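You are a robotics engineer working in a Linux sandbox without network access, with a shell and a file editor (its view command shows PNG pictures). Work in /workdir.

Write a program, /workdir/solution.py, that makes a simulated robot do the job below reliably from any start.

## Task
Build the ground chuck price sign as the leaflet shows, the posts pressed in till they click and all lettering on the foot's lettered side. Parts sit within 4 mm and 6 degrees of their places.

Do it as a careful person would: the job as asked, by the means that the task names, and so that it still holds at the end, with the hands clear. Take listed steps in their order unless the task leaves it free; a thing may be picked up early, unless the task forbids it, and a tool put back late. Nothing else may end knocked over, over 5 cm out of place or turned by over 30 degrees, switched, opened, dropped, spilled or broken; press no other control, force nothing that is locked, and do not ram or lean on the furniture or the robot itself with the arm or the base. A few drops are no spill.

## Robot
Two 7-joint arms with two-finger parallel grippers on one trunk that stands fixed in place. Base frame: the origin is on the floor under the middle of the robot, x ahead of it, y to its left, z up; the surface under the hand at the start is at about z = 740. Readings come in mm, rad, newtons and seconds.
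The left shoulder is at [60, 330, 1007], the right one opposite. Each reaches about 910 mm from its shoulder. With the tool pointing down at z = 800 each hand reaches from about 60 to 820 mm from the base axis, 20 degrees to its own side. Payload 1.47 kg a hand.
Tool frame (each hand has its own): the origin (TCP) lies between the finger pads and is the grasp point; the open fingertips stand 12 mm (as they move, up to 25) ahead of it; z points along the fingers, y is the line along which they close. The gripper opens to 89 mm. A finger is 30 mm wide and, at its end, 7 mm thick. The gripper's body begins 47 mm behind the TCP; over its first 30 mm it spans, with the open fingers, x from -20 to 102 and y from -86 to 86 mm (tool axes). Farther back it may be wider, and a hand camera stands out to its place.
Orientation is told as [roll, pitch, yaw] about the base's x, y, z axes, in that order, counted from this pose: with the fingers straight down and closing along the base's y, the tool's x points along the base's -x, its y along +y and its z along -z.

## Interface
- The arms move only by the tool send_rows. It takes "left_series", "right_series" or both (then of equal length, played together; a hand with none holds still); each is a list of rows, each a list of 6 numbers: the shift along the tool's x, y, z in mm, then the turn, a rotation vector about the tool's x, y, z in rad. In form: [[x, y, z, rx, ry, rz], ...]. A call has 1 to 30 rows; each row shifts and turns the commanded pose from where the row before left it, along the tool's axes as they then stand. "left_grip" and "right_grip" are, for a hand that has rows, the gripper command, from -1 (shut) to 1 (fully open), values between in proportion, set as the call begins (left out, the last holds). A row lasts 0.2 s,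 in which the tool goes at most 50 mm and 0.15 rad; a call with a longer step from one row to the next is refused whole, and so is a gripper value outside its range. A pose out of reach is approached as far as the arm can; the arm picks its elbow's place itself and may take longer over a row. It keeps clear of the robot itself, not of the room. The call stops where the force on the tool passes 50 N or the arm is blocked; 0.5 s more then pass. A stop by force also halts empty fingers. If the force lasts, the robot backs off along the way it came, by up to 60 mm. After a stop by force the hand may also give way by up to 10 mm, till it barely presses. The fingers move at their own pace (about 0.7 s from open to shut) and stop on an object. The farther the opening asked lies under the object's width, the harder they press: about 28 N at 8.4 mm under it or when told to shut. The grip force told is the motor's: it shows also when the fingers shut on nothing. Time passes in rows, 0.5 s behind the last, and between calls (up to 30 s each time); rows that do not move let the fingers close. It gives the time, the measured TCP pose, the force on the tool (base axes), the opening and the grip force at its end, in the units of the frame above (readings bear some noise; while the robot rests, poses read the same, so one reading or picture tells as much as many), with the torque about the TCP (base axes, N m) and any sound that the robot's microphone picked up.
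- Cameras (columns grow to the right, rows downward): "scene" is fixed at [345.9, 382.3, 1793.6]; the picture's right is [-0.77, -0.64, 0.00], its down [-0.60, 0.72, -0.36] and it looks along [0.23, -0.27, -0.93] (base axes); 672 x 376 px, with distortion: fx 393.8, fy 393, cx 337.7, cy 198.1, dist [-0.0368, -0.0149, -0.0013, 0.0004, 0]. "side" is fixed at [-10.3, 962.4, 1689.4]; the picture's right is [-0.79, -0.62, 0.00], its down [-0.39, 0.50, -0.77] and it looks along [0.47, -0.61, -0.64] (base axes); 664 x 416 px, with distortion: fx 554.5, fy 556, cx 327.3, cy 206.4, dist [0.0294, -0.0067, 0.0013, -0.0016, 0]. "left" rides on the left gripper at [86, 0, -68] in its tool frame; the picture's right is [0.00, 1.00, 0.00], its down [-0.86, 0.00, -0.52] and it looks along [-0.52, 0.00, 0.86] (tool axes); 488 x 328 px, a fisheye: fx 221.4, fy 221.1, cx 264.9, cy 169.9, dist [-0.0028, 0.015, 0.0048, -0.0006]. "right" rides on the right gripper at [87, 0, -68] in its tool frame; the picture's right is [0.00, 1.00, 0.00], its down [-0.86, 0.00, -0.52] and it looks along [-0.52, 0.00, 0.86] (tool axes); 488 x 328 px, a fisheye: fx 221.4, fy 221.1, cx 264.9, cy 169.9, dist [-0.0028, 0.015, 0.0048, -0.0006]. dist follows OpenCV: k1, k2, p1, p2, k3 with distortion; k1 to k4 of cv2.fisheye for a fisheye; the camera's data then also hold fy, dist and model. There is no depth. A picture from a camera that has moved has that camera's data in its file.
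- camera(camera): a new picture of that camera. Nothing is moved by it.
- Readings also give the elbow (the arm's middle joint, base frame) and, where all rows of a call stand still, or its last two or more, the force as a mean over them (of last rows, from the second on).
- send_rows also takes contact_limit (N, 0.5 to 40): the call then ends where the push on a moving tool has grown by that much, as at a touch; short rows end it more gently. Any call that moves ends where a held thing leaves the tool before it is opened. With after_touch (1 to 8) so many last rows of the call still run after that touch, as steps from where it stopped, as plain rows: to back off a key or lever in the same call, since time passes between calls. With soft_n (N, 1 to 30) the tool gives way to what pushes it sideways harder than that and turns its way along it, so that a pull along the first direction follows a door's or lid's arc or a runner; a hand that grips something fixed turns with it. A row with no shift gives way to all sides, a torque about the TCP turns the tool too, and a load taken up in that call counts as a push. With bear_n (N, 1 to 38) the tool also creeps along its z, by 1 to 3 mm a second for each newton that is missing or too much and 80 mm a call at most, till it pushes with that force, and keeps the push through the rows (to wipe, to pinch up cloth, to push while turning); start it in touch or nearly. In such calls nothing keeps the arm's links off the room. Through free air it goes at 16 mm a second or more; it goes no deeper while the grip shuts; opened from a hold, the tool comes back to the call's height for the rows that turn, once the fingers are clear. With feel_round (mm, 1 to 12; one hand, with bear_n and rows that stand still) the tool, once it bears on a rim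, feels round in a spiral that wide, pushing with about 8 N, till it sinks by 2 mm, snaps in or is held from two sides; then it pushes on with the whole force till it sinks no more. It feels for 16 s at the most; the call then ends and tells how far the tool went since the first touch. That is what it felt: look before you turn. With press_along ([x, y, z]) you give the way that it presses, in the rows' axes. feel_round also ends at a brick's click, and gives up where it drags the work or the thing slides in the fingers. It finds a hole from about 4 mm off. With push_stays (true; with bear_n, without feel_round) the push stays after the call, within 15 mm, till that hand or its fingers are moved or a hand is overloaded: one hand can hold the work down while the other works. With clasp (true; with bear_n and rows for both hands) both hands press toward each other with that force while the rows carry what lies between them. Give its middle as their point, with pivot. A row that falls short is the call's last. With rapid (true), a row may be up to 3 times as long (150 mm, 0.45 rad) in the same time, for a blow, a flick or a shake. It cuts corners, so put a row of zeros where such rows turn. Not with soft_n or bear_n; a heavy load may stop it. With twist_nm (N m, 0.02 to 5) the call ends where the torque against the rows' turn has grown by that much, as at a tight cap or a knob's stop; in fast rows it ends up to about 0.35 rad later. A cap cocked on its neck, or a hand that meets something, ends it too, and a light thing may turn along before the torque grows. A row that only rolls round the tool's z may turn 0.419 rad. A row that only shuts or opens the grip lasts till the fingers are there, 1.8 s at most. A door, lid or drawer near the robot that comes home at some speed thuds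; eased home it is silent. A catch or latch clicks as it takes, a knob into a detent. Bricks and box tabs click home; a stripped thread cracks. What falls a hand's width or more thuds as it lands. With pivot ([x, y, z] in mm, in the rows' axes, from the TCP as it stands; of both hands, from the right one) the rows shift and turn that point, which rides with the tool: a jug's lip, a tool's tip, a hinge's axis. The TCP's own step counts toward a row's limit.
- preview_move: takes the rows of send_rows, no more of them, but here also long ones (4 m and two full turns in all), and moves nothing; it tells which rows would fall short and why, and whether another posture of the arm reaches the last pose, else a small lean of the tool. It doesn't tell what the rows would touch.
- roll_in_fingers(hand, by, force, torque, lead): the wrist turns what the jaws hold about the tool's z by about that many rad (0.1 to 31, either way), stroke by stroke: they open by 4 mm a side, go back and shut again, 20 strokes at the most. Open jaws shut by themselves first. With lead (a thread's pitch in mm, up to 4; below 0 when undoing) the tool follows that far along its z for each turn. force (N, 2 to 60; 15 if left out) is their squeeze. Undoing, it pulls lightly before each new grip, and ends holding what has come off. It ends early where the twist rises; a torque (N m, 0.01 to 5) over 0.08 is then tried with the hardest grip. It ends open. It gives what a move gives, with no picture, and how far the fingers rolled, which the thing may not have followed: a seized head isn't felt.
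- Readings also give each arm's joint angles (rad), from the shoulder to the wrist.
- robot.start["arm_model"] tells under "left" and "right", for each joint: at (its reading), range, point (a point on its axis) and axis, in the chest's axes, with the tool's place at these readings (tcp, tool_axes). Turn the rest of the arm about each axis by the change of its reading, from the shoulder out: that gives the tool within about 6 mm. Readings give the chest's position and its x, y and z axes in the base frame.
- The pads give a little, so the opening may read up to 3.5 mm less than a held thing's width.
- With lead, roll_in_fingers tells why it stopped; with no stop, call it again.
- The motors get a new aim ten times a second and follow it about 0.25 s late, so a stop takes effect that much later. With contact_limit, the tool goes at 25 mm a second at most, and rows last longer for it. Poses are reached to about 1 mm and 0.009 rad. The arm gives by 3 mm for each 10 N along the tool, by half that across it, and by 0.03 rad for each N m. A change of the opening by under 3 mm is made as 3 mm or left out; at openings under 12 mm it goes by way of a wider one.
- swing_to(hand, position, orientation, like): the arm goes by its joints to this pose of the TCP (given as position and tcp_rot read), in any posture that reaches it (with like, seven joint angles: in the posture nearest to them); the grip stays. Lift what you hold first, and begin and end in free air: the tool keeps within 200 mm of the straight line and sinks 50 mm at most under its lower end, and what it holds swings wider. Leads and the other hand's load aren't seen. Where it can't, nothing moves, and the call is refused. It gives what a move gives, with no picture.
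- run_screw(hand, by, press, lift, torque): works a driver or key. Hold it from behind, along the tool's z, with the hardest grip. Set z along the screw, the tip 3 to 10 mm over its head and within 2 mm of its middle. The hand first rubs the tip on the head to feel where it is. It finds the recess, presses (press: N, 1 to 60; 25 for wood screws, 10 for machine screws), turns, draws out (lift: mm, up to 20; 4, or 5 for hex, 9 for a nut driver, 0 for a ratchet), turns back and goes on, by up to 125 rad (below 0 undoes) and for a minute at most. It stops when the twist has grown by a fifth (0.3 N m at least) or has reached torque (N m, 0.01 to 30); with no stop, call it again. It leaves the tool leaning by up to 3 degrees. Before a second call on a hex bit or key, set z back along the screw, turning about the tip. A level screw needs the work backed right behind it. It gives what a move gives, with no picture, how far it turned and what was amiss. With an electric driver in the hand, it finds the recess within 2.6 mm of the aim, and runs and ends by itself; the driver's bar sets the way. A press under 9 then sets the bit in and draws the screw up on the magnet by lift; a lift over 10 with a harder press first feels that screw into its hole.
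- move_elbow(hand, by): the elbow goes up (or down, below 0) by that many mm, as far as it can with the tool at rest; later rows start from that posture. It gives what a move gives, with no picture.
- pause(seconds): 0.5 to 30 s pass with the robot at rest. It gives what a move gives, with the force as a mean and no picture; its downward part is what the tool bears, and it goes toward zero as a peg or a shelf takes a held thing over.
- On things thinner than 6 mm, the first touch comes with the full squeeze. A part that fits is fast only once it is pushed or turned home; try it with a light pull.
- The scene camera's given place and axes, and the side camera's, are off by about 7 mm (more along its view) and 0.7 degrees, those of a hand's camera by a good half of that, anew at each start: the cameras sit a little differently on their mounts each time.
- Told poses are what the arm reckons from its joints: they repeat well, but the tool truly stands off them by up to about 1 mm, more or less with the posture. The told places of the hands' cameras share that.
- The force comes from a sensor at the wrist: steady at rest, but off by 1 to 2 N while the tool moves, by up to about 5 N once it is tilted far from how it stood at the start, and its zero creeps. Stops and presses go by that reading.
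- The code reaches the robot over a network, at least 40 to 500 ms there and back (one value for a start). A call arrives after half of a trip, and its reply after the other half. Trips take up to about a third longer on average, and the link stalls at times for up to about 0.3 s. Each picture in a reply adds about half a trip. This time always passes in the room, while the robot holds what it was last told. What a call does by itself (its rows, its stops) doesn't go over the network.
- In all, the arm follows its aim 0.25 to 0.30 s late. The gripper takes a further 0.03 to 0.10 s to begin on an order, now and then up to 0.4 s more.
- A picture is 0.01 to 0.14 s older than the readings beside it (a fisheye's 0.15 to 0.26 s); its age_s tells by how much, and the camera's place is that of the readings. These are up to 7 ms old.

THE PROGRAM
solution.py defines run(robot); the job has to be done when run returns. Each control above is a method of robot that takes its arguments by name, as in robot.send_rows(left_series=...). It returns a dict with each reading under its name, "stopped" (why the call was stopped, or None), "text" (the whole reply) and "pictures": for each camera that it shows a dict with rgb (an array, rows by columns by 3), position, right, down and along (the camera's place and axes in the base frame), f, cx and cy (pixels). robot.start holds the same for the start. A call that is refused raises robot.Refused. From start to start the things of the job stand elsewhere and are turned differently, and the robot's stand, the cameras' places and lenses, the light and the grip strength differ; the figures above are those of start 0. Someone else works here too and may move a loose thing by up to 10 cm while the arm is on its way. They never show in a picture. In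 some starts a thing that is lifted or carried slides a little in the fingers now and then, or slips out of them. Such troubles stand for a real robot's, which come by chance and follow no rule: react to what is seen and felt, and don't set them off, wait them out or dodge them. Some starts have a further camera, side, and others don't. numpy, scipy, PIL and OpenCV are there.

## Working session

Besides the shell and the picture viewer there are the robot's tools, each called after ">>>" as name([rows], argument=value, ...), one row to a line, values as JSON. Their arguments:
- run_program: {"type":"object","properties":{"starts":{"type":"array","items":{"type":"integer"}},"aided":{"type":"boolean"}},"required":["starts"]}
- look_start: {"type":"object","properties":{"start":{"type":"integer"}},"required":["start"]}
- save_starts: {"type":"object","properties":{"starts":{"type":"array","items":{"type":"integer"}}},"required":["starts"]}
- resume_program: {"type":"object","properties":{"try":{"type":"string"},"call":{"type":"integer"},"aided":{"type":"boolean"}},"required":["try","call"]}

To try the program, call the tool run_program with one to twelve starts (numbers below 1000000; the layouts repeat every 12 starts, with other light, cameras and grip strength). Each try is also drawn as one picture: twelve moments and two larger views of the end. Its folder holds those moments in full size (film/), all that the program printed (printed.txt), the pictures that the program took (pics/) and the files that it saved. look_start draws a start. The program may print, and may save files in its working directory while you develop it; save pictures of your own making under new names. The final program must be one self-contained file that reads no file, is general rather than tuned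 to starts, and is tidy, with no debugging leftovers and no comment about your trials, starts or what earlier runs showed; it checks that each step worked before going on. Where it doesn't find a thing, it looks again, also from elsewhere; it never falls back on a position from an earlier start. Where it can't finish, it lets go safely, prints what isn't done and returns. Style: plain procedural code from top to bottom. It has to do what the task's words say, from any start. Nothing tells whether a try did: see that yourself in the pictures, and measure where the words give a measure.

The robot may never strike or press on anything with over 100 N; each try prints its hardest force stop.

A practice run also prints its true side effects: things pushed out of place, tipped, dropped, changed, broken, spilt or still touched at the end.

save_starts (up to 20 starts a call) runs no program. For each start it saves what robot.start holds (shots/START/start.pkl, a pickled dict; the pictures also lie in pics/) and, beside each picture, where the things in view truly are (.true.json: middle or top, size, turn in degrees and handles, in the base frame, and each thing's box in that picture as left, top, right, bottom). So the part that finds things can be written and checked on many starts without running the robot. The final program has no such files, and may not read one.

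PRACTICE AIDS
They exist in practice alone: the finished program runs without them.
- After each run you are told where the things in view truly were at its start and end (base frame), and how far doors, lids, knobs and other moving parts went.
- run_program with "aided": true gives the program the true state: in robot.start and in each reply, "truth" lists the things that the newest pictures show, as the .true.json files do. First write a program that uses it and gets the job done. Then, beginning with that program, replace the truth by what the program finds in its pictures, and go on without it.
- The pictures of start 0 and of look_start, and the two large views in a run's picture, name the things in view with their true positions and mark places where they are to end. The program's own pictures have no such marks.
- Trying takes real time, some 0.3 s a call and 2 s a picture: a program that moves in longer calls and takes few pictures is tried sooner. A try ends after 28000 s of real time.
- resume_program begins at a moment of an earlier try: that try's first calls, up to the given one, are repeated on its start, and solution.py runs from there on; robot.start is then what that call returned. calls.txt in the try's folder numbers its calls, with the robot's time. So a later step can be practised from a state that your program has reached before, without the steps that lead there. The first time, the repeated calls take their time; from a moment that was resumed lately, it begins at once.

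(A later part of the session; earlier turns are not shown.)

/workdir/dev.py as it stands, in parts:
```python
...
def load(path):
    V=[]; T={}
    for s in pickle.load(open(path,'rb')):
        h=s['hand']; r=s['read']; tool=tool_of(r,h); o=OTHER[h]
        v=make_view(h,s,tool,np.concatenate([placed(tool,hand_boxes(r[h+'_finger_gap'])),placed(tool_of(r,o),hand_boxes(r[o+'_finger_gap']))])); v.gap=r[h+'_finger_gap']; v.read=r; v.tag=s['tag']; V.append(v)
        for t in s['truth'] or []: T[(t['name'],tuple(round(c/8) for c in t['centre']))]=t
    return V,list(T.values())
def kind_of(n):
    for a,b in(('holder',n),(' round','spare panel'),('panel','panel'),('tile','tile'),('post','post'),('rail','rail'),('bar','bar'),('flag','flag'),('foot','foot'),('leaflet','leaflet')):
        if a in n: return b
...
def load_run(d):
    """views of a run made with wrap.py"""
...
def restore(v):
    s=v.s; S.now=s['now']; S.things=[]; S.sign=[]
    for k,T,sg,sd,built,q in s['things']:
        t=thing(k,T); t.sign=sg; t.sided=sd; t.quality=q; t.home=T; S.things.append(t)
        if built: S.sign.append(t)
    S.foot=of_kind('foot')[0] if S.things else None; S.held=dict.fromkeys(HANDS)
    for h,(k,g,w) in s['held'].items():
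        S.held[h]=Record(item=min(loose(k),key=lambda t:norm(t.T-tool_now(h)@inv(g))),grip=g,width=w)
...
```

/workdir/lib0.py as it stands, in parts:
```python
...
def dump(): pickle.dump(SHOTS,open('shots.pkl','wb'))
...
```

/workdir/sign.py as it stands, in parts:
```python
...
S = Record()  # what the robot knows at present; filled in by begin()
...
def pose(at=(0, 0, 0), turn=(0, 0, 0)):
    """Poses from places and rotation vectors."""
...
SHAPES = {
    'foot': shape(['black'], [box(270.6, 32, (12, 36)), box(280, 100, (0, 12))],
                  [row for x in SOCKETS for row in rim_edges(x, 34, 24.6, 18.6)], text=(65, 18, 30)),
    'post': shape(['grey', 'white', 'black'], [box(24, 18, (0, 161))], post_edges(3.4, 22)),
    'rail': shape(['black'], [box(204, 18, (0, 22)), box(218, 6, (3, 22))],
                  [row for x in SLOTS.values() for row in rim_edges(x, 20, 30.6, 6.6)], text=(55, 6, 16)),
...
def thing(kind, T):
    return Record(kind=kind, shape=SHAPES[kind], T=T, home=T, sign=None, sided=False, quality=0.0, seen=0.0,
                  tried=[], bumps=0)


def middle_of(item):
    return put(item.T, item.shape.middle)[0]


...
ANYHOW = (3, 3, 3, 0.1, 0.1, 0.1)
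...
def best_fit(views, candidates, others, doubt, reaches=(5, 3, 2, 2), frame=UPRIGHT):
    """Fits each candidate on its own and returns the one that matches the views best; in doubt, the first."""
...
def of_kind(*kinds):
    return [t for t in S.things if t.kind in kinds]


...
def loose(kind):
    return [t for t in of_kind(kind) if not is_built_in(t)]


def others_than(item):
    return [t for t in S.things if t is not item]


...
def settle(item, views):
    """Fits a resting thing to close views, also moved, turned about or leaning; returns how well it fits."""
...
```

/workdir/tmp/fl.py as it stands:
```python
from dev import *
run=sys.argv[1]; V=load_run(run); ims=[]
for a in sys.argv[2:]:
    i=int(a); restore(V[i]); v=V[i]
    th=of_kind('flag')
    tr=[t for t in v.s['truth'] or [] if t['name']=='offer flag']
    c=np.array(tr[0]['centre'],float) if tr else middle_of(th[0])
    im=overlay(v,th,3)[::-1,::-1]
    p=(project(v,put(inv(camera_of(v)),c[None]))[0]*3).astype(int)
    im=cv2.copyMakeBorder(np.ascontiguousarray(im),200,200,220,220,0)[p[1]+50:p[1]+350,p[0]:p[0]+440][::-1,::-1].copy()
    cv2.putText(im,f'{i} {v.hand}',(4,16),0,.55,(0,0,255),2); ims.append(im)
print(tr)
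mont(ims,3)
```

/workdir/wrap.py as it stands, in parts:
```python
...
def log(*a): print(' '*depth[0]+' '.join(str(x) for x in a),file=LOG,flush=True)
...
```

```bash
cd /workdir && cat src/f_*.py; cat lg; cat wrap.py hooks.py
```

```text
# ---------------------------------------------------------------- choosing grips and viewpoints

SPARE_GAP = 14.0  # how much wider than a part the fingers open round it
RISE = 70.0  # how far over a resting part a hand stops to look, and how far it lifts it
# Ways to come at a part: spare opening, skew, room left round the hand, and what that costs.
APPROACHES = ((SPARE_GAP, 0, 1, 0), (7, 0, 1, 0.6), (12, 0.14, 0.5, 3.5), (12, -0.14, 0.5, 3.5), (7, 0, -1, 4.5))
MEETING = np.array([400.0, 0, 960])
# Each part's height in the finished sign, and how far it goes down in touch with its neighbours to get there.
SEATS = {'post': (14, 22), 'rail': (36, 139), 'tile': (46, 12), 'panel': (110, 65), 'bar': (163, 12), 'flag': (182, 11)}


def list_grips(kind):
    """All sensible grips on a kind of part: tool poses in the part's frame, widths and costs."""
    pad = np.array(list(product(np.arange(-14, 15, 2.0), [0], np.arange(-37, 0, 2.0))))
    solid, grips = SHAPES[kind], []
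    for block, axes in GRIP_BLOCKS[kind]:
        for axis, turn, sign, tilt in product(axes, (1, 2), (-1, 1), np.radians([0, 10, -10, 20, -20, 32, -32, 45, -45, 58, -58])):
            closing, inward = np.eye(3)[axis], sign * np.eye(3)[(axis + turn) % 3]
            along = np.cross(closing, inward)
            width, depth, length = 2 * abs(np.array([closing, inward, along])) @ block[4, :3]
            tilted = axes_pose((0, 0, 0), along, closing, inward) @ pose(turn=tilt * Y)
            points = put(tilted, pad)
            bites = [depth - 1.6] if depth < 13 else [b for b in (13, 17, 23, 32, 42) if b < depth - 1]
            offsets = np.unique(np.linspace(-1, 1, 7 if length > 100 else 5) * np.clip(length / 2 - 12, 0, 66))
            for bite, offset in product(bites, offsets):
                sunk = bite - np.cos(tilt) - 15 * abs(np.sin(tilt))
                touching = points[points @ inward + sunk + np.cos(tilt) > 0]
                tip_at = block[:3, 3] + (sunk + np.cos(tilt) - depth / 2) * inward + (offset - touching.mean(0) @ along) * along
                area = 4 * np.sum(distance_to(points + tip_at, block[None]) < 0)
                lever = abs((tip_at + touching.mean(0) - solid.middle)[0]) * (kind != 'tile')
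                cost = 2.5 * max(0, 1 - area / 450) ** 2 + 0.6 * abs(tilt) + lever / 60 + 0.4 * (axis != 1)
                for side in (np.eye(4), FACING_AWAY):
                    grips.append((pose(tip_at) @ tilted @ side @ pose(-tip(width) * Z), width, cost if area > 50 else np.inf))
    T, width, cost = map(np.array, zip(*grips))
    for w in np.unique(width):
        cost[(width == w) & (clearance(placed(T, hand_boxes(w)[6:]), solid.boxes) < 3)] = np.inf
    good = np.isfinite(cost)
    return Record(T=T[good], width=width[good], cost=cost[good])


def finger_room(width, spare=SPARE_GAP):
    """The space a hand takes while it closes on a part, or opens from it."""
    return np.concatenate([hand_boxes(min(OPEN, width + spare)), hand_boxes(width)[:2]])


def rate_grips(hand, grips, T, rise, fixed, spare=SPARE_GAP, margin=1.0):
    """Costs and postures for taking or leaving a part at pose T, straight from above, by each of the grips."""
    tools = T @ grips.T
    out = Record(cost=np.full(len(tools), np.inf), inner=np.zeros((len(tools), 7)), outer=np.zeros((len(tools), 7)))
    for width in np.unique(grips.width):
        k = np.flatnonzero((grips.width == width) & (tools[:, 2, 2] < -0.4))
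        rated = postures(hand, tools[k], rise * Z, finger_room(width, spare), fixed, margin)
        out.cost[k], out.inner[k], out.outer[k] = rated.cost + grips.cost[k], rated.inner, rated.outer
    return out


def arrival(kind):
    """How far over its seat a part arrives."""
    return {'tile': 82, 'rail': 165}.get(kind, SEATS[kind][1] + 40)


def seats_of(item, x):
    """The poses that count as seated at a place along the sign, in the foot's frame."""
    seat = pose([x, 0, SEATS[item.kind][0]])
    return [seat] if item.shape.text else [seat, seat @ FACING_AWAY]


def seating_costs(hand, item, x, grips):
    """For each grip, what it costs to seat the part with it."""
    return np.min([rate_grips(hand, grips, S.foot.T @ seat, arrival(item.kind), obstacles(item)).cost
                   for seat in seats_of(item, x)], 0)


def plan_seating(hand, x):
    """How the hand can seat the part it holds, as it holds it, or None."""
    held, options = S.held[hand], []
    grip = Record(T=held.grip[None], width=np.array([held.width]), cost=np.zeros(1))
    for seat, (spare, margin) in product(seats_of(held.item, x), ((SPARE_GAP, 1.0), (8, -1.5))):
        rated = rate_grips(hand, grip, S.foot.T @ seat, arrival(held.item.kind), obstacles(), spare, margin)
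        options.append(Record(cost=rated.cost[0] + 2 * (margin < 0) + effort(hand, rated.outer[0]), seat=seat, spare=spare,
                              grip=held.grip, inner=rated.inner[0], outer=rated.outer[0]))
    return min((o for o in options if np.isfinite(o.cost)), key=lambda o: o.cost, default=None)


def some_of(grips, k):
    return Record(T=grips.T[k], width=grips.width[k], cost=grips.cost[k])


def cheapest(cost, most):
    k = np.argsort(cost)[:most]
    return k[np.isfinite(cost[k])]


def room_for_two(grip, width, others):
    """How clear a second hand, at each of the other grips, keeps of a hand at this grip while one comes and one goes."""
    def swept(T, w):
        return np.concatenate([placed(T @ pose(-back * Z), finger_room(w)) for back in (0, 35)], -3)
    room = np.zeros(len(others.T))
    for w in np.unique(others.width):
        room[others.width == w] = clearance(swept(others.T[others.width == w], w), swept(grip, width), 12)
    return room


def handover_costs(grip, width, takers, taker_costs):
    room = room_for_two(grip, width, takers)
    return np.where(room > 3.5, taker_costs + 1.5 * (1 - room / 12) ** 2, np.inf)


def round_about(item):
    """What a hand has to keep off at a part. Each bump on the way to it makes the other things count as larger."""
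    fixed = obstacles(item)
    fixed[len(ROOM):, 4, 3] += 2 * min(item.bumps, 3)
    return fixed


def can_pick(item, T, fixed):
    return any(np.isfinite(rate_grips(hand, S.grips[item.kind], T, RISE, fixed, 10).cost).any() for hand in HANDS)


def rise_for(item):
    """How far a part has to go straight up to be free."""
    in_sign = clearance(boxes_of([item]), boxes_of(S.sign[1:])) < 5
    return max(RISE, S.foot.T[2, 3] + 195 - item.T[2, 3]) if in_sign else RISE


def plan_pick(item, places):
    """The best hand and grip to pick up a part that is to go to one of these places along the sign. Seating it with
    the same grip is best, handing it over next best, and laying it down for another grip the last resort.
    Where room is short, the fingers open less, or close askew."""
    grips, options = S.grips[item.kind], []
    hides_sign = (abs(grips.T[:, 1, 1]) > 0.9) * (item.kind == 'tile' and not item.sign)
    seating = {hand: [seating_costs(hand, item, x, grips) for x in places] for hand in HANDS}
    for (spare, skew, margin, extra), hand in product(APPROACHES, HANDS):
        if any(option.cost < 7 * extra for option in options):
            break
        skewed = about_middle(item, pose(turn=skew * Z))
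        picking = rate_grips(hand, grips, skewed, rise_for(item), round_about(item), spare, margin)
        own = picking.cost + effort(hand, picking.outer) + extra + 30 * hides_sign
        np.add.at(own, [k for h, k in item.tried if h == hand], 1.0)
        onward = np.minimum(np.max(seating[hand], 0), 20.0)
        takers = [cheapest(cost, 60) for cost in seating[OTHER[hand]]]
        for k in cheapest(own, 70) if all(map(len, takers)) else ():
            if own[k] + 4 < min([(own + onward).min()] + [option.cost for option in options]):
                onward[k] = min(onward[k], 4 + max(
                    handover_costs(grips.T[k], grips.width[k], some_of(grips, t), cost[t]).min()
                    for t, cost in zip(takers, seating[OTHER[hand]])))
        options += [Record(cost=own[k] + onward[k], hand=hand, index=k, width=grips.width[k], spare=spare, skew=skew,
                           posture=picking.outer[k]) for k in cheapest(own + onward, 1)]
    return min(options, key=lambda o: o.cost, default=None)


def meeting_poses(item, count=1500):
    """Poses in all orientations for a part in the free air between the arms."""
    turns = Rotation.random(count, random_state=1).as_rotvec()
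    places = MEETING + np.random.default_rng(1).uniform(-1, 1, (count, 3)) * [50, 70, 30]
    return pose(places, turns) @ pose(-item.shape.middle)


def unhandiness(hand, tools):
    """How far tools point from down, ahead and toward the other arm."""
    handy = unit(np.array([0.45, -0.7 * np.sign(S.arm[hand].points[1, 1]), -0.55]))
    return 1 - tools[..., :3, 2] @ handy


def effort(hand, q):
    return 0.12 * norm(q - posture_now(hand), axis=-1)


def plan_handover(giver, x):
    """Where the hands meet, and the grip by which the other hand takes the part to seat it."""
    held, taker = S.held[giver], OTHER[giver]
    grips, fixed = S.grips[held.item.kind], obstacles()
    cost = seating_costs(taker, held.item, x, grips)
    k = cheapest(cost, 200)
    cost = handover_costs(held.grip, held.width, some_of(grips, k), cost[k])
    meetings = meeting_poses(held.item)
    for index in k[cheapest(cost, 6)]:
        grip, width = grips.T[index], grips.width[index]
        T = meetings[cheapest(unhandiness(giver, meetings @ held.grip) ** 2 + unhandiness(taker, meetings @ grip) ** 2, 120)]
        giving, taking = (postures(hand, T @ g, -back * (T @ g)[:, :3, 2], hand_boxes(OPEN), fixed, 35)
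                          for hand, g, back in ((giver, held.grip, 60), (taker, grip, RISE)))
        for n in cheapest(giving.cost + taking.cost + effort(giver, giving.inner) + effort(taker, taking.outer), 40):
            arms = link_boxes(giver, giving.inner[[n]]), link_boxes(taker, taking.inner[[n]])
            if clearance(arms[0], arms[1][0]) > 25 and clearance(placed(T[n], held.item.shape.boxes), fixed) > 25:
                return Record(grip=grip, width=width, giving=giving.inner[n], taking=taking.outer[n])
    return None


def viewpoints(point, facing, cone, distances):
    """Tool poses whose camera looks at a point from within a cone round a direction, with a cost for each."""
    rng = np.random.default_rng(2)
    out = unit(rng.normal(size=(8000, 3)))
    out = out[out @ facing > np.cos(cone)][:240]
    distance = rng.uniform(*distances, len(out))
    across = unit(np.cross(rng.normal(size=out.shape) * 0.45 + unit(Z + X), -out))
    tools = pose(point + distance[:, None] * out)
    tools[:, :3, :3] = np.stack([np.cross(across, -out), across, -out], -1)
    tools = tools @ pose(turn=0.36 * Y) @ pose(-MOUNT[:3, 3])
    return tools, distance / 120 + 3 * (1 - out @ facing)


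def plan_view(hand, points, facing, cone, distances, extra=np.zeros((0, 5, 4)), screens=None):
    """The way to the best posture from which a hand's camera sees these points, or None."""
    tools, cost = viewpoints(points.mean(0), unit(facing), cone, distances)
    fixed = surroundings(hand)
    rated = postures(hand, tools, 0 * Z, load_boxes(hand), np.concatenate([fixed, extra]), 30)
    cost = cost + rated.cost + effort(hand, rated.inner)
    for k in np.flatnonzero(np.isfinite(cost)):
        in_the_way = np.concatenate([fixed if screens is None else screens, placed(tools[k], load_boxes(hand))])
        hidden = blocked((tools[k] @ MOUNT)[:3, 3], points, in_the_way).mean()
        cost[k] += 6 * hidden if hidden < 0.7 else np.inf
    return next(filter(None, (find_path(hand, rated.inner[k], fixed) for k in cheapest(cost, 5))), None)
#!/bin/bash
# compact log: lg run [from] [to]
f=$(ls -d /workdir/runs/$1*|head -1)/log.txt
grep -v -E '^ *(> (take_stock|settle|plan_pick|plan_handover|measure_|search|get_clear|sits_right|watch)|< (search|get_clear))' $f | sed -n "${2:-1},${3:-9999}p" | sed -E 's/  +/ /g; s/\[ /[/g; s/ \]/]/g' | cut -c1-${W:-170}
"""dev wrapper: logs calls, keeps views and truth"""
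import sys, time, pickle, traceback, functools, warnings
warnings.simplefilter('ignore')
sys.path.insert(0,'/workdir')
import numpy as np, sign
from sign import S, HANDS
np.set_printoptions(suppress=True,linewidth=200,precision=1)
LOG=None; SHOTS=[]; depth=[0]; N=[0]; TRUTH={}
def log(*a): print(' '*depth[0]+' '.join(str(x) for x in a),file=LOG,flush=True)
def brief(x):
    if isinstance(x,sign.Record) and hasattr(x,'kind'): return f'<{x.kind} {x.sign or ""} {sign.middle_of(x)} q{x.quality:.2f}>'
    if isinstance(x,(str,int,bool)) or x is None: return str(x)
    if isinstance(x,(float,np.floating)): return f'{x:.2f}'
    if isinstance(x,sign.Record): return '{'+' '.join(f'{k}={brief(v)}' for k,v in vars(x).items() if k in('cost','hand','width','spare'))+'}'
    return '.'
def trace(name):
    f=getattr(sign,name)
    @functools.wraps(f)
    def g(*a,**k):
        log('>',name,*map(brief,a)); depth[0]+=1; t0=time.process_time()
        try: r=f(*a,**k)
        except sign.Setback as e: depth[0]-=1; log('<',name,'SETBACK',e); raise
        depth[0]-=1; log('<',name,brief(r),*[brief(x) for x in a[:1] if isinstance(x,sign.Record)],f'cpu{time.process_time()-t0:.1f}'); return r
    setattr(sign,name,g)
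class Proxy:
    def __init__(s,robot): s.r=robot; s.start=robot.start; s.Refused=robot.Refused
    def __getattr__(s,name):
        def call(**k):
            N[0]+=1
            try: r=getattr(s.r,name)(**k)
            except s.r.Refused as e: log('#',N[0],name,'REFUSED',e); raise
            for t in r.get('truth') or []: TRUTH[t['name'],sum(1 for u in r['truth'][:r['truth'].index(t)] if u['name']==t['name'])]=t
            if name=='camera': s.last=r; return r
            if name!='pause':
                h=k.get('hand') or ('left' if 'left_series' in k else 'right'); extra=''
                if name=='swing_to': extra='dq%.2f'%abs(np.array(r[h+'_joint angles'])-k['like']).max()
                else: extra=f"n{len(k[h+'_series'])} "+' '.join(f'{a}={b}' for a,b in k.items() if a in('contact_limit','bear_n','soft_n'))
                log('#',N[0],name[:5],h[0],np.array(r[h+'_position']),'F',np.array(r[h+'_contact_force']),'gap',r[h+'_finger_gap'],extra,r['stopped'] or '',*[l for l in r['text'].split('\n') if 'heard' in l])
            return r
        return call
def run(robot,entry=None):
    global LOG
    LOG=open('log.txt','w'); P=Proxy(robot); t0=time.time()
    mk=sign.make_view
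    def make_view(hand,picture,tool,boxes):
        v=mk(hand,picture,tool,boxes); v.n=len(SHOTS)
        SHOTS.append(dict(hand=hand,picture={k:x for k,x in picture.items()},tool=tool,robot=boxes,call=N[0],truth=P.last.get('truth'),mount=dict(S.mount),colour=dict(S.table_colour),
            now={k:x for k,x in S.now.items() if k not in('pictures','truth')},things=[(t.kind,t.T.copy(),t.sign,t.sided,any(t is p for p in S.sign),t.quality) for t in S.things],
            held={h:(x.item.kind,x.grip.copy(),x.width) for h,x in S.held.items() if x}))
        log('@ view',v.n,hand,'call',N[0]); return v
    sign.make_view=make_view
    for n in 'first_look take_stock examine settle pick_up plan_pick measure_held measure_sign show hand_over plan_handover lay_down put_in watch check_seat press_home get_clear search drag check_sign'.split():
        if hasattr(sign,n): trace(n)
    import hooks; hooks.install(sys.modules[__name__],P)
    try: (entry or sign.run)(P)
    except BaseException: print("CRASH",traceback.format_exc()[-160:]); log(traceback.format_exc())
    finally:
        pickle.dump(SHOTS,open('views.pkl','wb')); pickle.dump({k:v for k,v in robot.start.items() if k!='pictures'},open('start.pkl','wb'))
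        print(f'calls {N[0]} pics {len(SHOTS)} real {time.time()-t0:.0f} cpu {time.process_time():.0f} built',len(S.sign))
import numpy as np, sign, os, pickle
from sign import *
def nearest_truth(P,item):
    import dev
    T=[t for t in (P.last.get('truth') or []) if dev.kind_of(t['name'])==item.kind]
    return min(T,key=lambda t:norm(np.array(t['centre'])-middle_of(item)),default=None)
def install(W,P):
    def diff(item):
        t=nearest_truth(P,item)
        if t: W.log('  truth',t['name'],'est-true',middle_of(item)-t['centre'],'yaw',t['yaw'],'tilt',t['tilt'],'est yaw %.1f tilt %.1f'%(np.degrees(np.arctan2(item.T[1,0],item.T[0,0])),np.degrees(np.arccos(np.clip(item.T[2,2],-1,1)))))
    def after(name,fn):
        f=getattr(sign,name)
        def g(*a,**k):
            r=f(*a,**k); fn(r,*a); return r
        setattr(sign,name,g)
    after('examine',lambda r,i:diff(i)); after('measure_held',lambda r,h,v:diff(S.held[h].item)); after('measure_sign',lambda r,v:diff(S.foot))
    after('seen_at_seat',lambda r,i,s,v,h=0:W.log('seat?',i.kind,r[1],'q%.2f'%r[0].quality,step_between(S.foot.T@s,r[0].T)*[1,1,1,57,57,57]))
    after('take_stock',lambda r,v:W.log('stock',' '.join(f'{t.kind}:{t.quality:.2f}' for t in S.things)))
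    rl=sign.read_lettering
    def read_lettering(item,views):
        F=[best_face(views,item,T) for T in (item.T,item.T@FACING_AWAY)]
        rl(item,views)
        W.log('ink',item.kind,[f and '%.3f d%.2f s%.2f'%(np.nanstd(strokes(f)),f.detail,f.shown) for f in F],item.sign)
    sign.read_lettering=read_lettering
    if os.path.exists('/workdir/inject.py'):
        import inject; inject.install(W,P)
```

```bash
cd /workdir; ls runs | tail -30; grep -n "flag" runs/026_start36/log.txt | grep -v stock | cut -c1-190 | head -70
```

```text
022_start72
022_start73
022_start74
022_start75
022_start76
022_start77
022_start78
022_start79
022_start80
022_start81
022_start82
022_start83
023_start10808
023_start1200
023_start12009
023_start13210
023_start14411
023_start2401
023_start3602
023_start4803
023_start6004
023_start7205
023_start8406
023_start9607
024_start1200
025_start1200
026_start36
026_start38
026_start44
026_start61
1194:> examine <flag  [725.04 141.39 776.5 ] q0.38>
1203: > settle <flag  [725.04 141.39 776.5 ] q0.38> .
1204: < settle 0.09 <flag  [725.12 141.38 776.5 ] q0.14> cpu0.1
1208: > settle <flag  [725.12 141.38 776.5 ] q0.14> .
1209: < settle 0.13 <flag  [725.14 141.48 776.5 ] q0.16> cpu0.1
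1210:< examine SETBACK the flag is not where it was
1215:> search flag
1273:> examine <flag  [720.28 138.65 783.08] q0.67>
1283: > settle <flag  [720.28 138.65 783.08] q0.67> .
1284: < settle 0.57 <flag  [719.41 137.84 782.76] q0.57> cpu0.4
1285: ink flag [None, None] None
1286: ink flag [None, None] None
1287: ink flag [None, None] None
1288:< examine None <flag  [719.41 137.84 782.76] q0.57> cpu1.0
1289:  truth offer flag est-true [-1.59 -6.16  5.76] yaw -111.0 tilt 12 est yaw -108.1 tilt 22.9
1290:> plan_pick <flag  [719.41 137.84 782.76] q0.57> .
1291:< plan_pick {cost=1.25 hand=left width=6.00 spare=14.00} <flag  [719.41 137.84 782.76] q0.57> cpu0.8
1292:> pick_up <flag  [719.41 137.84 782.76] q0.57> {cost=1.25 hand=left width=6.00 spare=14.00}
1296:< pick_up SETBACK the flag has moved
1303:> examine <flag  [719.41 137.84 782.76] q0.57>
1313: > settle <flag  [719.41 137.84 782.76] q0.57> .
1314: < settle 0.58 <flag  [718.93 136.96 783.  ] q0.58> cpu0.4
1315: ink flag [None, None] None
1316: ink flag [None, None] None
1317: ink flag [None, None] None
1318:< examine None <flag  [718.93 136.96 783.  ] q0.58> cpu0.9
1319:  truth offer flag est-true [-2.07 -7.04  6.  ] yaw -111.0 tilt 12 est yaw -108.5 tilt 23.0
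1320:> plan_pick <flag  [718.93 136.96 783.  ] q0.58> .
1321:< plan_pick {cost=1.43 hand=left width=6.00 spare=14.00} <flag  [718.93 136.96 783.  ] q0.58> cpu0.8
1322:> pick_up <flag  [718.93 136.96 783.  ] q0.58> {cost=1.43 hand=left width=6.00 spare=14.00}
1326:< pick_up SETBACK the flag has moved
1333:> examine <flag  [718.93 136.96 783.  ] q0.58>
1341: > settle <flag  [718.93 136.96 783.  ] q0.58> .
1342: < settle 0.53 <flag  [720.28 137.7  781.55] q0.53> cpu0.3
1343: ink flag [None, None] None
1344: ink flag [None, None] None
1345: ink flag [None, None] None
1346:< examine None <flag  [720.28 137.7  781.55] q0.53> cpu0.8
1347:  truth offer flag est-true [-0.72 -6.3   4.55] yaw -111.0 tilt 12 est yaw -107.8 tilt 23.5
1348:> plan_pick <flag  [720.28 137.7  781.55] q0.53> .
1349:< plan_pick {cost=1.61 hand=left width=6.00 spare=14.00} <flag  [720.28 137.7  781.55] q0.53> cpu0.7
1350:> pick_up <flag  [720.28 137.7  781.55] q0.53> {cost=1.61 hand=left width=6.00 spare=14.00}
1354:< pick_up SETBACK the flag has moved
1361:> examine <flag  [720.28 137.7  781.55] q0.53>
1371: > settle <flag  [720.28 137.7  781.55] q0.53> .
1372: < settle 0.57 <flag  [720.19 137.45 781.72] q0.57> cpu0.4
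1373: ink flag [None, None] None
1374: ink flag [None, None] None
1375: ink flag [None, None] None
1376:< examine None <flag  [720.19 137.45 781.72] q0.57> cpu0.9
1377:  truth offer flag est-true [-0.81 -6.55  4.72] yaw -111.0 tilt 12 est yaw -108.0 tilt 23.3
1378:> plan_pick <flag  [720.19 137.45 781.72] q0.57> .
1379:< plan_pick {cost=1.72 hand=left width=6.00 spare=14.00} <flag  [720.19 137.45 781.72] q0.57> cpu0.8
1380:> pick_up <flag  [720.19 137.45 781.72] q0.57> {cost=1.72 hand=left width=6.00 spare=14.00}
1384:< pick_up SETBACK the flag has moved
1391:> examine <flag  [720.19 137.45 781.72] q0.57>
1399: > settle <flag  [720.19 137.45 781.72] q0.57> .
1400: < settle 0.39 <flag  [720.65 138.59 781.02] q0.39> cpu0.3
1404: > settle <flag  [720.65 138.59 781.02] q0.39> .
1405: < settle 0.41 <flag  [720.68 138.33 780.61] q0.41> cpu0.4
1410: > settle <flag  [720.68 138.33 780.61] q0.41> .
1411: < settle 0.45 <flag  [719.76 138.91 781.54] q0.45> cpu0.5
1415: > settle <flag  [719.76 138.91 781.54] q0.45> .
1416: < settle 0.45 <flag  [719.71 139.52 781.32] q0.45> cpu0.5
1417: ink flag [None, None] None
1418: ink flag [None, None] None
1419: ink flag [None, None] None
1420:< examine None <flag  [719.71 139.52 781.32] q0.45> cpu2.6
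1421:  truth offer flag est-true [-1.29 -4.48  4.32] yaw -111.0 tilt 12 est yaw -110.5 tilt 20.2
1422:> plan_pick <flag  [719.71 139.52 781.32] q0.45> .
```

```bash
cd /workdir && ./py tmp/fl.py 026_start36 165 166 167 168 169 170
```

```text
[{'name': 'offer flag', 'centre': [721.0, 144.0, 777.0], 'size': [104.0, 6.0, 55.0], 'yaw': -111.0, 'tilt': 12, 'foot_top_z': [749.0, 805.0]}]
```

View /workdir/tmp/a.png

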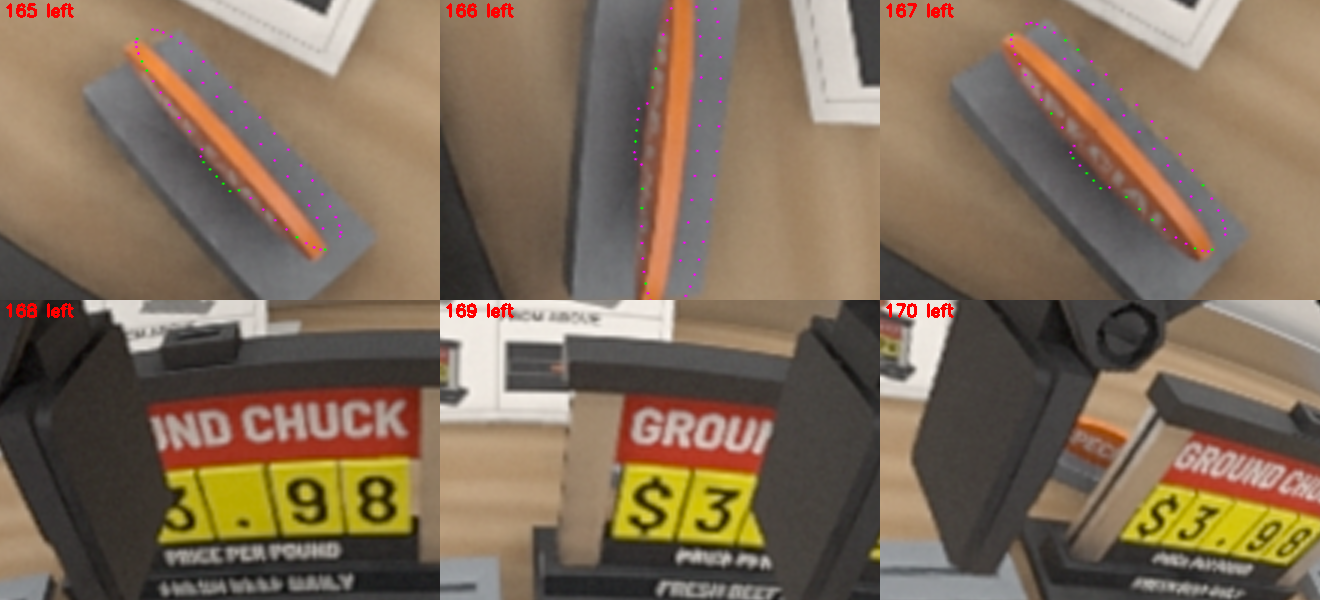

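```bash
cd /workdir && sed -n '1194,$p' runs/026_start36/log.txt | grep -E "view|examine <|pick_up|search|drag" | grep -v "^< exam" | awk '{ if ($1=="@") printf("%s%s ", $3, substr($4,1,1)); else printf("\n%s %s: ", $1,$2)}' | cut -c1-200; echo; ls runs/026_start36/
```

```text
> examine: 165l 166l 167l 
> search: 168l 169l 170l 171l 172l 173l 174l 175l 176r 177r 178r 179r 180r 181r 182r 183r 
< search: 
> examine: 184l 185l 
> pick_up: 186l 
< pick_up: 
> examine: 187l 188l 
> pick_up: 189l 
< pick_up: 
> examine: 190l 191l 
> pick_up: 192l 
< pick_up: 
> examine: 193l 194l 
> pick_up: 195l 
< pick_up: 
> examine: 196l 197l 198l 199l 200l 
> pick_up: 201l 
< pick_up: 
> examine: 202l 203l 
> pick_up: 204l 
< pick_up: 
> examine: 205l 206l 
> pick_up: 207l 
< pick_up: 
> search: 208l 209l 210l 211l 212l 213l 214l 215l 216r 217r 218r 219r 220r 221r 222r 223r 
< search: 
> search: 224l 225l 226l 227l 228l 229r 230r 231r 232r 233r 
< search: 
> examine: 234l 235l 
> pick_up: 236l 
< pick_up: 
> examine: 237l 238l 
> pick_up: 239l 
< pick_up: 
> examine: 240l 241l 
> pick_up: 242l 
< pick_up: 
> examine: 243l 244l 
> pick_up: 245l 
< pick_up: 
> examine: 246l 247l 
> pick_up: 248l 
< pick_up: 
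> examine: 249l 250l 251l 252l 253l 
> pick_up: 254l 
< pick_up: 
> examine: 255l 256l 257l 258l 
> search: 259l 260l 261l 262l 263l 264l 265l 266l 267r 268r 269r 270r 271r 272r 273r 274r 
< search: 
> examine: 275l 276l 277l 
> search: 278l 279l 280l 281l 282l 283l 284l 285l 286r 287r 288r 289r 290r 291r 292r 293r 
< search: 
> search: 294l 295l 296l 297l 298l 299r 300r 301r 302r 303r 
< search: 
> search: 304l 305l 306l 307l 308l 309r 310r 311r 312r 313r 
< search: 
> examine: 314l 315l 316l 
> pick_up: 317l 
< pick_up: 
> examine: 318l 319l 
> pick_up: 320l 
< pick_up: 
> examine: 321l 322l 323l 324r 325l 
> search: 326l 327l 328l 329l 330l 331l 332l 333l 334r 335r 336r 337r 338r 339r 340r 341r 
< search: 
> search: 342l 343l 344l 345l 346l 347r 348r 349r 350r 351r 
< search: 
> search: 352l 353l 354l 355l 356l 357r 358r 359r 360r 361r 
< search: 
> search: 362l 363l 364l 365l 366l 367l 368l 369l 370r 371r 372r 373r 374r 375r 376r 377r 
< search: 
> search: 378l 379l 380l 381l 382l 383r 384r 385r 386r 387r 
< search: 
> search: 388l 389l 390l 391l 392l 393r 394r 395r 396r 397r 
< search: 
> search: 398l 399l 400l 401l 402l 403l 404l 405l 406r 407r 408r 409r 410r 411r 412r 413r 
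< search: 
> search: 414l 415l 416l 417l 418l 419r 420r 421r 422r 423r 
< search: 
> search: 424l 425l 426l 427l 428l 429r 430r 431r 432r 433r 
< search: 

calls.txt
film
film.png
log.txt
pics
printed.txt
solution.py
start.pkl
views.pkl
```

```bash
cd /workdir && cat > tmp/ln.py <<'E'
from dev import *
def true_flag(v):
    t=[t for t in v.s['truth'] or [] if t['name']=='offer flag']
    return t[0] if t else None
def err(item,t):
    return '%5.1f mm'%norm(middle_of(item)-t['centre']), middle_of(item)-t['centre'], 'tilt %.1f/%s'%(np.degrees(np.arccos(np.clip(item.T[2,2],-1,1))),t['tilt'])
def truth_pose(views,t):
    c=[]
    for s in (1,-1):
        T=pose(t['centre'],np.radians(t['yaw'])*Z)@pose(turn=s*np.radians(t['tilt'])*X)@pose(-SHAPES['flag'].middle)
        c.append(thing('flag',T))
    return c
if __name__=='__main__':
    V=load_run('026_start36')
    for idx in ([165,166],[165,166,167],[184,185],[184,185,186],[196,197,198,199,200],[234,235],[249,250,251,252,253],[255,256,257,258],[275,276,277],[321,322,323,324,325]):
        views=[V[i] for i in idx]; restore(views[-1]); t=true_flag(views[-1]) or true_flag(views[0])
        item=of_kind('flag')[0]; others=others_than(item)
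        print(idx,'holders',[(h.kind,middle_of(h)) for h in others if h.kind=='flag holder'], 'start',*err(item,t))
        c=truth_pose(views,t)
        b=best_fit(views,c,others,ANYHOW,(3,2,2))
        print('   truth-start q%.2f seen %.0f'%(b.quality,b.seen),*err(b,t))
        q=settle(item,views); print('   settle q%.2f seen %.0f'%(q,item.seen),*err(item,t))
E
./py tmp/ln.py
```

```text
[165, 166] holders [('flag holder', array([724.67, 140.17, 750.  ]))] start   4.8 mm [ 4.04 -2.61 -0.5 ] tilt 0.0/12
   truth-start q0.53 seen 71   0.5 mm [ 0.46 -0.16  0.18] tilt 13.5/12
   settle q0.09 seen 74   4.9 mm [ 4.12 -2.62 -0.5 ] tilt 0.0/12
[165, 166, 167] holders [('flag holder', array([724.74, 140.16, 750.  ]))] start   4.9 mm [ 4.12 -2.62 -0.5 ] tilt 0.0/12
   truth-start q0.55 seen 99   1.9 mm [ 0.73 -1.   -1.38] tilt 13.4/12
   settle q0.13 seen 109   4.9 mm [ 4.14 -2.52 -0.5 ] tilt 0.0/12
[184, 185] holders [('flag holder', array([724.77, 140.25, 750.  ]))] start   8.1 mm [-0.72 -5.35  6.08] tilt 157.3/12
   truth-start q0.62 seen 65   2.8 mm [-0.25  0.84  2.66] tilt 14.5/12
   settle q0.57 seen 0   8.6 mm [-1.59 -6.16  5.76] tilt 22.9/12
[184, 185, 186] holders [('flag holder', array([724.77, 140.25, 750.  ]))] start   8.6 mm [-1.59 -6.16  5.76] tilt 22.9/12
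   truth-start q0.56 seen 102   1.4 mm [ 0.55 -1.2  -0.3 ] tilt 13.7/12
   settle q0.39 seen 0  11.2 mm [-3.98 -7.44  7.36] tilt 21.9/12
[196, 197, 198, 199, 200] holders [('flag holder', array([724.77, 140.25, 750.  ]))] start   6.9 mm [-1.24 -5.09  4.54] tilt 22.1/12
   truth-start q0.47 seen 143   1.5 mm [-0.33 -0.14  1.5 ] tilt 13.0/12
   settle q0.45 seen 0   6.4 mm [-1.29 -4.48  4.32] tilt 20.2/12
[234, 235] holders [('flag holder', array([724.77, 140.25, 750.  ]))] start  11.7 mm [-0.76 -2.62 11.41] tilt 26.6/12
   truth-start q0.57 seen 64   3.5 mm [-0.62  1.38  3.19] tilt 14.9/12
   settle q0.46 seen 0  11.5 mm [-1.96 -4.58 10.38] tilt 28.0/12
[249, 250, 251, 252, 253] holders [('flag holder', array([724.77, 140.25, 750.  ]))] start  20.6 mm [ -4.56 -19.21   5.97] tilt 27.3/12
   truth-start q0.70 seen 131   1.4 mm [ 0.24 -0.74  1.13] tilt 12.9/12
   settle q0.33 seen 0  19.9 mm [ -4.62 -18.41   6.13] tilt 26.6/12
[255, 256, 257, 258] holders [('flag holder', array([724.77, 140.25, 750.  ]))] start  24.7 mm [ -7.23 -22.5    7.02] tilt 26.0/12
   truth-start q0.60 seen 98   3.4 mm [-0.91  0.82  3.2 ] tilt 13.4/12
   settle q0.28 seen 0  24.7 mm [ -7.23 -22.5    7.02] tilt 26.0/12
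[275, 276, 277] holders [('flag holder', array([725.03, 140.95, 750.  ]))] start   5.1 mm [ 4.03 -3.05 -0.5 ] tilt 0.0/12
   truth-start q0.62 seen 86   1.2 mm [ 0.43 -0.53 -1.  ] tilt 13.6/12
   settle q0.10 seen 103   5.0 mm [ 3.82 -3.19 -0.5 ] tilt 0.0/12
[321, 322, 323, 324, 325] holders [('flag holder', array([724.82, 140.81, 750.  ]))] start  16.9 mm [ -5.05 -10.58  12.18] tilt 153.4/12
   truth-start q0.56 seen 154   1.4 mm [-0.16 -0.12  1.38] tilt 13.0/12
   settle q0.29 seen 0  16.9 mm [ -5.05 -10.58  12.18] tilt 153.4/12
```

```bash
cd /workdir && cat > tmp/bench.py <<'E'
"""replays the settle calls of examine in aided runs; saves errors against truth"""
from dev import *
import re,glob,json,time,multiprocessing as mp
def cases(d):
    out=[]; cur=None
    for l in open(d+'/log.txt'):
        s=l.strip()
        m=re.match(r'> examine <([a-z ]+?) (\S*) ?\[(.*?)\]',s)
        if m: cur=dict(kind=m[1],at=[float(x) for x in m[3].split()],views=[],n=0); continue
        if cur is None: continue
        if s.startswith('@ view'): cur['views'].append(int(s.split()[2]))
        elif s.startswith('> settle'): cur['n']=len(cur['views'])
        elif s.startswith('< examine'):
            if cur['n']: cur['views']=cur['views'][:cur['n']]; out.append(cur)
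            cur=None
    return out
def one(d):
    V=load_run(d); res=[]; tried={}
    for c in cases(d):
        if c['kind']=='foot' or (KINDS and c['kind'] not in KINDS): continue
        views=[V[i] for i in c['views']]
        for v in views: v.slack=Record(T=np.eye(4)); v.labels=None
        restore(views[0]); S.views=views; S.random=np.random.default_rng(0)
        if not loose(c['kind']): continue
        item=min(loose(c['kind']),key=lambda t:norm(middle_of(t)-c['at']))
        T=[t for v in views for t in v.s['truth'] or [] if kind_of(t['name'])==c['kind']]
        t0=time.process_time()
        for n in range(2,len(views)+1): q=settle(item,views[:n])
        t=min(T,key=lambda t:norm(middle_of(item)-t['centre']),default=None)
        res.append(dict(run=d.split('/')[-1],views=c['views'],kind=c['kind'],q=float(q),err=float(norm(middle_of(item)-t['centre'])) if t else -1,tilt=t and t['tilt'],
             est=float(np.degrees(np.arccos(np.clip(item.T[2,2],-1,1)))),cpu=time.process_time()-t0))
    return res
KINDS=sys.argv[3:]
if __name__=='__main__':
    D=[d for p in sys.argv[2].split(',') for d in sorted(glob.glob(f'/workdir/runs/{p}*')) if glob.glob(d+'/views.pkl')]
    with mp.Pool(min(len(D),__import__('os').cpu_count())) as p: R=sum(p.map(one,D,1),[])
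    json.dump(R,open(f'/workdir/tmp/bench_{sys.argv[1]}.json','w'))
    for k in sorted({r['kind'] for r in R}):
        r=[x for x in R if x['kind']==k]
        print(k,len(r),'good',sum(x['q']>=.3 and 0<=x['err']<3.5 for x in r),'wrong',sum(x['q']>=.3 and not 0<=x['err']<3.5 for x in r),'lost-but-there',sum(x['q']<.3 and 0<=x['err']<30 for x in r),'gone',sum(x['q']<.3 and not 0<=x['err']<30 for x in r),'cpu %.1f'%np.mean([x['cpu'] for x in r]))
E
nproc; free -g | head -2; cat py; time ./py tmp/bench.py old 019,020,021,022,026
```

```text
2
               total        used        free      shared  buff/cache   available
Mem:               3           0           3           0           0           3
#!/bin/bash
cd /workdir; python build.py; PYTHONPATH=/workdir:$PYTHONPATH python "$@"
bar 50 good 48 wrong 2 lost-but-there 0 gone 0 cpu 2.6
flag 84 good 45 wrong 30 lost-but-there 7 gone 2 cpu 0.6
panel 44 good 43 wrong 1 lost-but-there 0 gone 0 cpu 0.2
post 138 good 96 wrong 36 lost-but-there 0 gone 6 cpu 0.8
rail 67 good 51 wrong 3 lost-but-there 0 gone 13 cpu 3.3
tile 276 good 272 wrong 0 lost-but-there 3 gone 1 cpu 0.5
real	7m6.628s
user	11m59.576s
sys	0m5.557s
```

```bash
cd /workdir && cat > tmp/bshow.py <<'E'
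import json,sys
A=json.load(open(f'/workdir/tmp/bench_{sys.argv[1]}.json'))
B={ (r['run'],r['views'][0]):r for r in json.load(open(f'/workdir/tmp/bench_{sys.argv[2]}.json'))} if len(sys.argv)>2 else None
good=lambda r:r['q']>=.3 and 0<=r['err']<3.5
for r in A:
    b=B.get((r['run'],r['views'][0])) if B else None
    if B and not b: continue
    if not good(r) and not (r['q']<.3 and not 0<=r['err']<30 and (not b or b['q']<.3)) or b and good(r)!=good(b):
        print(r['run'],r['views'][0],len(r['views']),r['kind'],'tilt',r['tilt'],'| q%.2f err %.1f est %.0f'%(r['q'],r['err'],r['est']),'| q%.2f err %.1f est %.0f'%(b['q'],b['err'],b['est']) if b else '')
E
python tmp/bshow.py old
```

```text
019_start41 61 2 rail tilt None | q0.78 err -1.0 est 180 
020_start55 129 2 post tilt 0 | q0.75 err 493.6 est 91 
020_start55 131 2 post tilt 0 | q0.78 err 493.2 est 89 
020_start55 133 2 post tilt 0 | q0.84 err 493.4 est 89 
020_start55 135 2 post tilt 0 | q0.79 err 493.0 est 90 
020_start55 137 2 post tilt 0 | q0.77 err 492.9 est 90 
020_start55 139 2 post tilt 0 | q0.79 err 492.2 est 90 
020_start55 141 2 post tilt 0 | q0.78 err 492.5 est 90 
020_start55 143 2 post tilt 0 | q0.76 err 492.6 est 90 
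020_start55 145 2 post tilt 0 | q0.80 err 492.6 est 90 
020_start55 147 2 post tilt 0 | q0.78 err 492.8 est 90 
020_start55 149 2 post tilt 0 | q0.81 err 493.0 est 90 
020_start55 151 2 post tilt 0 | q0.78 err 492.8 est 90 
020_start55 153 2 post tilt 0 | q0.79 err 492.2 est 90 
020_start55 155 2 post tilt 0 | q0.81 err 492.7 est 90 
020_start55 157 2 post tilt 0 | q0.81 err 492.9 est 90 
020_start55 159 2 post tilt 0 | q0.75 err 492.6 est 90 
020_start55 161 2 post tilt 0 | q0.75 err 492.6 est 90 
020_start55 163 2 post tilt 0 | q0.80 err 492.7 est 90 
020_start55 165 2 post tilt 0 | q0.79 err 492.4 est 90 
020_start55 167 2 post tilt 0 | q0.81 err 492.8 est 90 
020_start55 169 2 post tilt 0 | q0.79 err 492.9 est 90 
020_start55 171 2 post tilt 0 | q0.75 err 492.6 est 90 
020_start55 173 2 post tilt 0 | q0.76 err 492.6 est 90 
020_start55 175 2 post tilt 0 | q0.79 err 493.1 est 90 
020_start55 177 2 post tilt 0 | q0.79 err 493.0 est 91 
020_start55 179 2 post tilt 0 | q0.80 err 493.0 est 90 
020_start55 181 2 post tilt 0 | q0.78 err 492.7 est 90 
020_start55 183 2 post tilt 0 | q0.76 err 492.9 est 90 
020_start55 185 2 post tilt 0 | q0.83 err 492.8 est 90 
020_start55 187 2 post tilt 0 | q0.78 err 492.3 est 90 
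020_start55 189 2 post tilt 0 | q0.76 err 492.2 est 90 
020_start55 191 2 post tilt 0 | q0.75 err 491.9 est 90 
020_start55 193 2 post tilt 0 | q0.76 err 491.4 est 90 
020_start55 195 2 post tilt 0 | q0.77 err 492.0 est 90 
020_start55 197 2 post tilt 0 | q0.79 err 492.8 est 90 
020_start55 199 2 post tilt 0 | q0.84 err 493.0 est 89 
020_start56 130 3 tile tilt 0 | q0.25 err 18.3 est 6 
020_start57 119 3 tile tilt 90 | q0.13 err 0.2 est 90 
020_start57 271 3 tile tilt 0 | q0.24 err 25.9 est 91 
020_start58 345 3 rail tilt 18 | q0.49 err 476.0 est 148 
020_start58 349 2 rail tilt 18 | q0.76 err 468.1 est 134 
021_start58 277 2 bar tilt 90 | q0.49 err 10.0 est 90 
021_start60 235 2 bar tilt 90 | q0.51 err 10.9 est 90 
021_start60 248 2 flag tilt 11 | q0.58 err 10.3 est 14 
021_start60 289 5 flag tilt 41 | q0.37 err 9.8 est 25 
021_start60 295 4 flag tilt 41 | q0.31 err 12.1 est 25 
021_start60 300 5 flag tilt 41 | q0.36 err 10.4 est 25 
021_start60 306 5 flag tilt 41 | q0.37 err 11.3 est 25 
021_start60 312 2 flag tilt 41 | q0.47 err 7.5 est 19 
021_start60 315 5 flag tilt 41 | q0.28 err 7.1 est 19 
021_start60 356 2 flag tilt 41 | q0.75 err 4.4 est 42 
021_start60 359 3 flag tilt 117 | q0.75 err 9.7 est 72 
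021_start60 362 2 flag tilt 117 | q0.64 err 9.6 est 72 
022_start72 114 2 panel tilt 0 | q0.63 err 15.6 est 0 
026_start36 165 3 flag tilt 12 | q0.13 err 4.9 est 0 
026_start36 184 2 flag tilt 12 | q0.57 err 8.6 est 23 
026_start36 187 2 flag tilt 12 | q0.58 err 9.5 est 23 
026_start36 190 2 flag tilt 12 | q0.53 err 7.8 est 23 
026_start36 193 2 flag tilt 12 | q0.57 err 8.1 est 23 
026_start36 196 5 flag tilt 12 | q0.45 err 6.4 est 20 
026_start36 202 2 flag tilt 12 | q0.49 err 5.7 est 20 
026_start36 205 2 flag tilt 12 | q0.70 err 9.8 est 12 
026_start36 234 2 flag tilt 12 | q0.46 err 11.5 est 28 
026_start36 237 2 flag tilt 12 | q0.45 err 14.5 est 27 
026_start36 240 2 flag tilt 12 | q0.50 err 18.3 est 27 
026_start36 243 2 flag tilt 12 | q0.48 err 20.7 est 28 
026_start36 246 2 flag tilt 12 | q0.48 err 24.8 est 28 
026_start36 249 5 flag tilt 12 | q0.33 err 19.9 est 27 
026_start36 255 4 flag tilt 12 | q0.28 err 24.7 est 26 
026_start36 275 3 flag tilt 12 | q0.10 err 5.0 est 0 
026_start36 314 3 flag tilt 12 | q0.51 err 12.3 est 26 
026_start36 318 2 flag tilt 12 | q0.52 err 17.0 est 154 
026_start36 321 5 flag tilt 12 | q0.29 err 16.9 est 153 
026_start61 256 2 flag tilt 105 | q0.47 err 19.4 est 144 
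026_start61 259 4 flag tilt 105 | q0.36 err 18.7 est 145 
026_start61 264 2 flag tilt 105 | q0.47 err 20.5 est 26 
026_start61 267 3 flag tilt 105 | q0.22 err 20.5 est 26 
026_start61 325 2 flag tilt 105 | q0.46 err 19.1 est 152 
026_start61 328 3 flag tilt 105 | q0.14 err 19.1 est 152 
026_start61 347 3 flag tilt 105 | q0.48 err 18.0 est 29 
026_start61 351 5 flag tilt 105 | q0.33 err 11.4 est 134 
```

```bash
cd /workdir && ./py tmp/fl.py 026_start61 256 257 258 259 260 261 262 351 355 && cp tmp/a.png tmp/b.png && ./py tmp/fl.py 021_start60 248 249 250 289 290 291 292 293 359
```

```text
[{'name': 'offer flag', 'centre': [674.0, 90.0, 752.0], 'size': [104.0, 6.0, 55.0], 'yaw': -111.0, 'tilt': 105, 'foot_top_z': [737.0, 768.0]}]
[{'name': 'offer flag', 'centre': [695.0, 154.0, 755.0], 'size': [104.0, 6.0, 55.0], 'yaw': -101.0, 'tilt': 117, 'foot_top_z': [740.0, 771.0]}]
```

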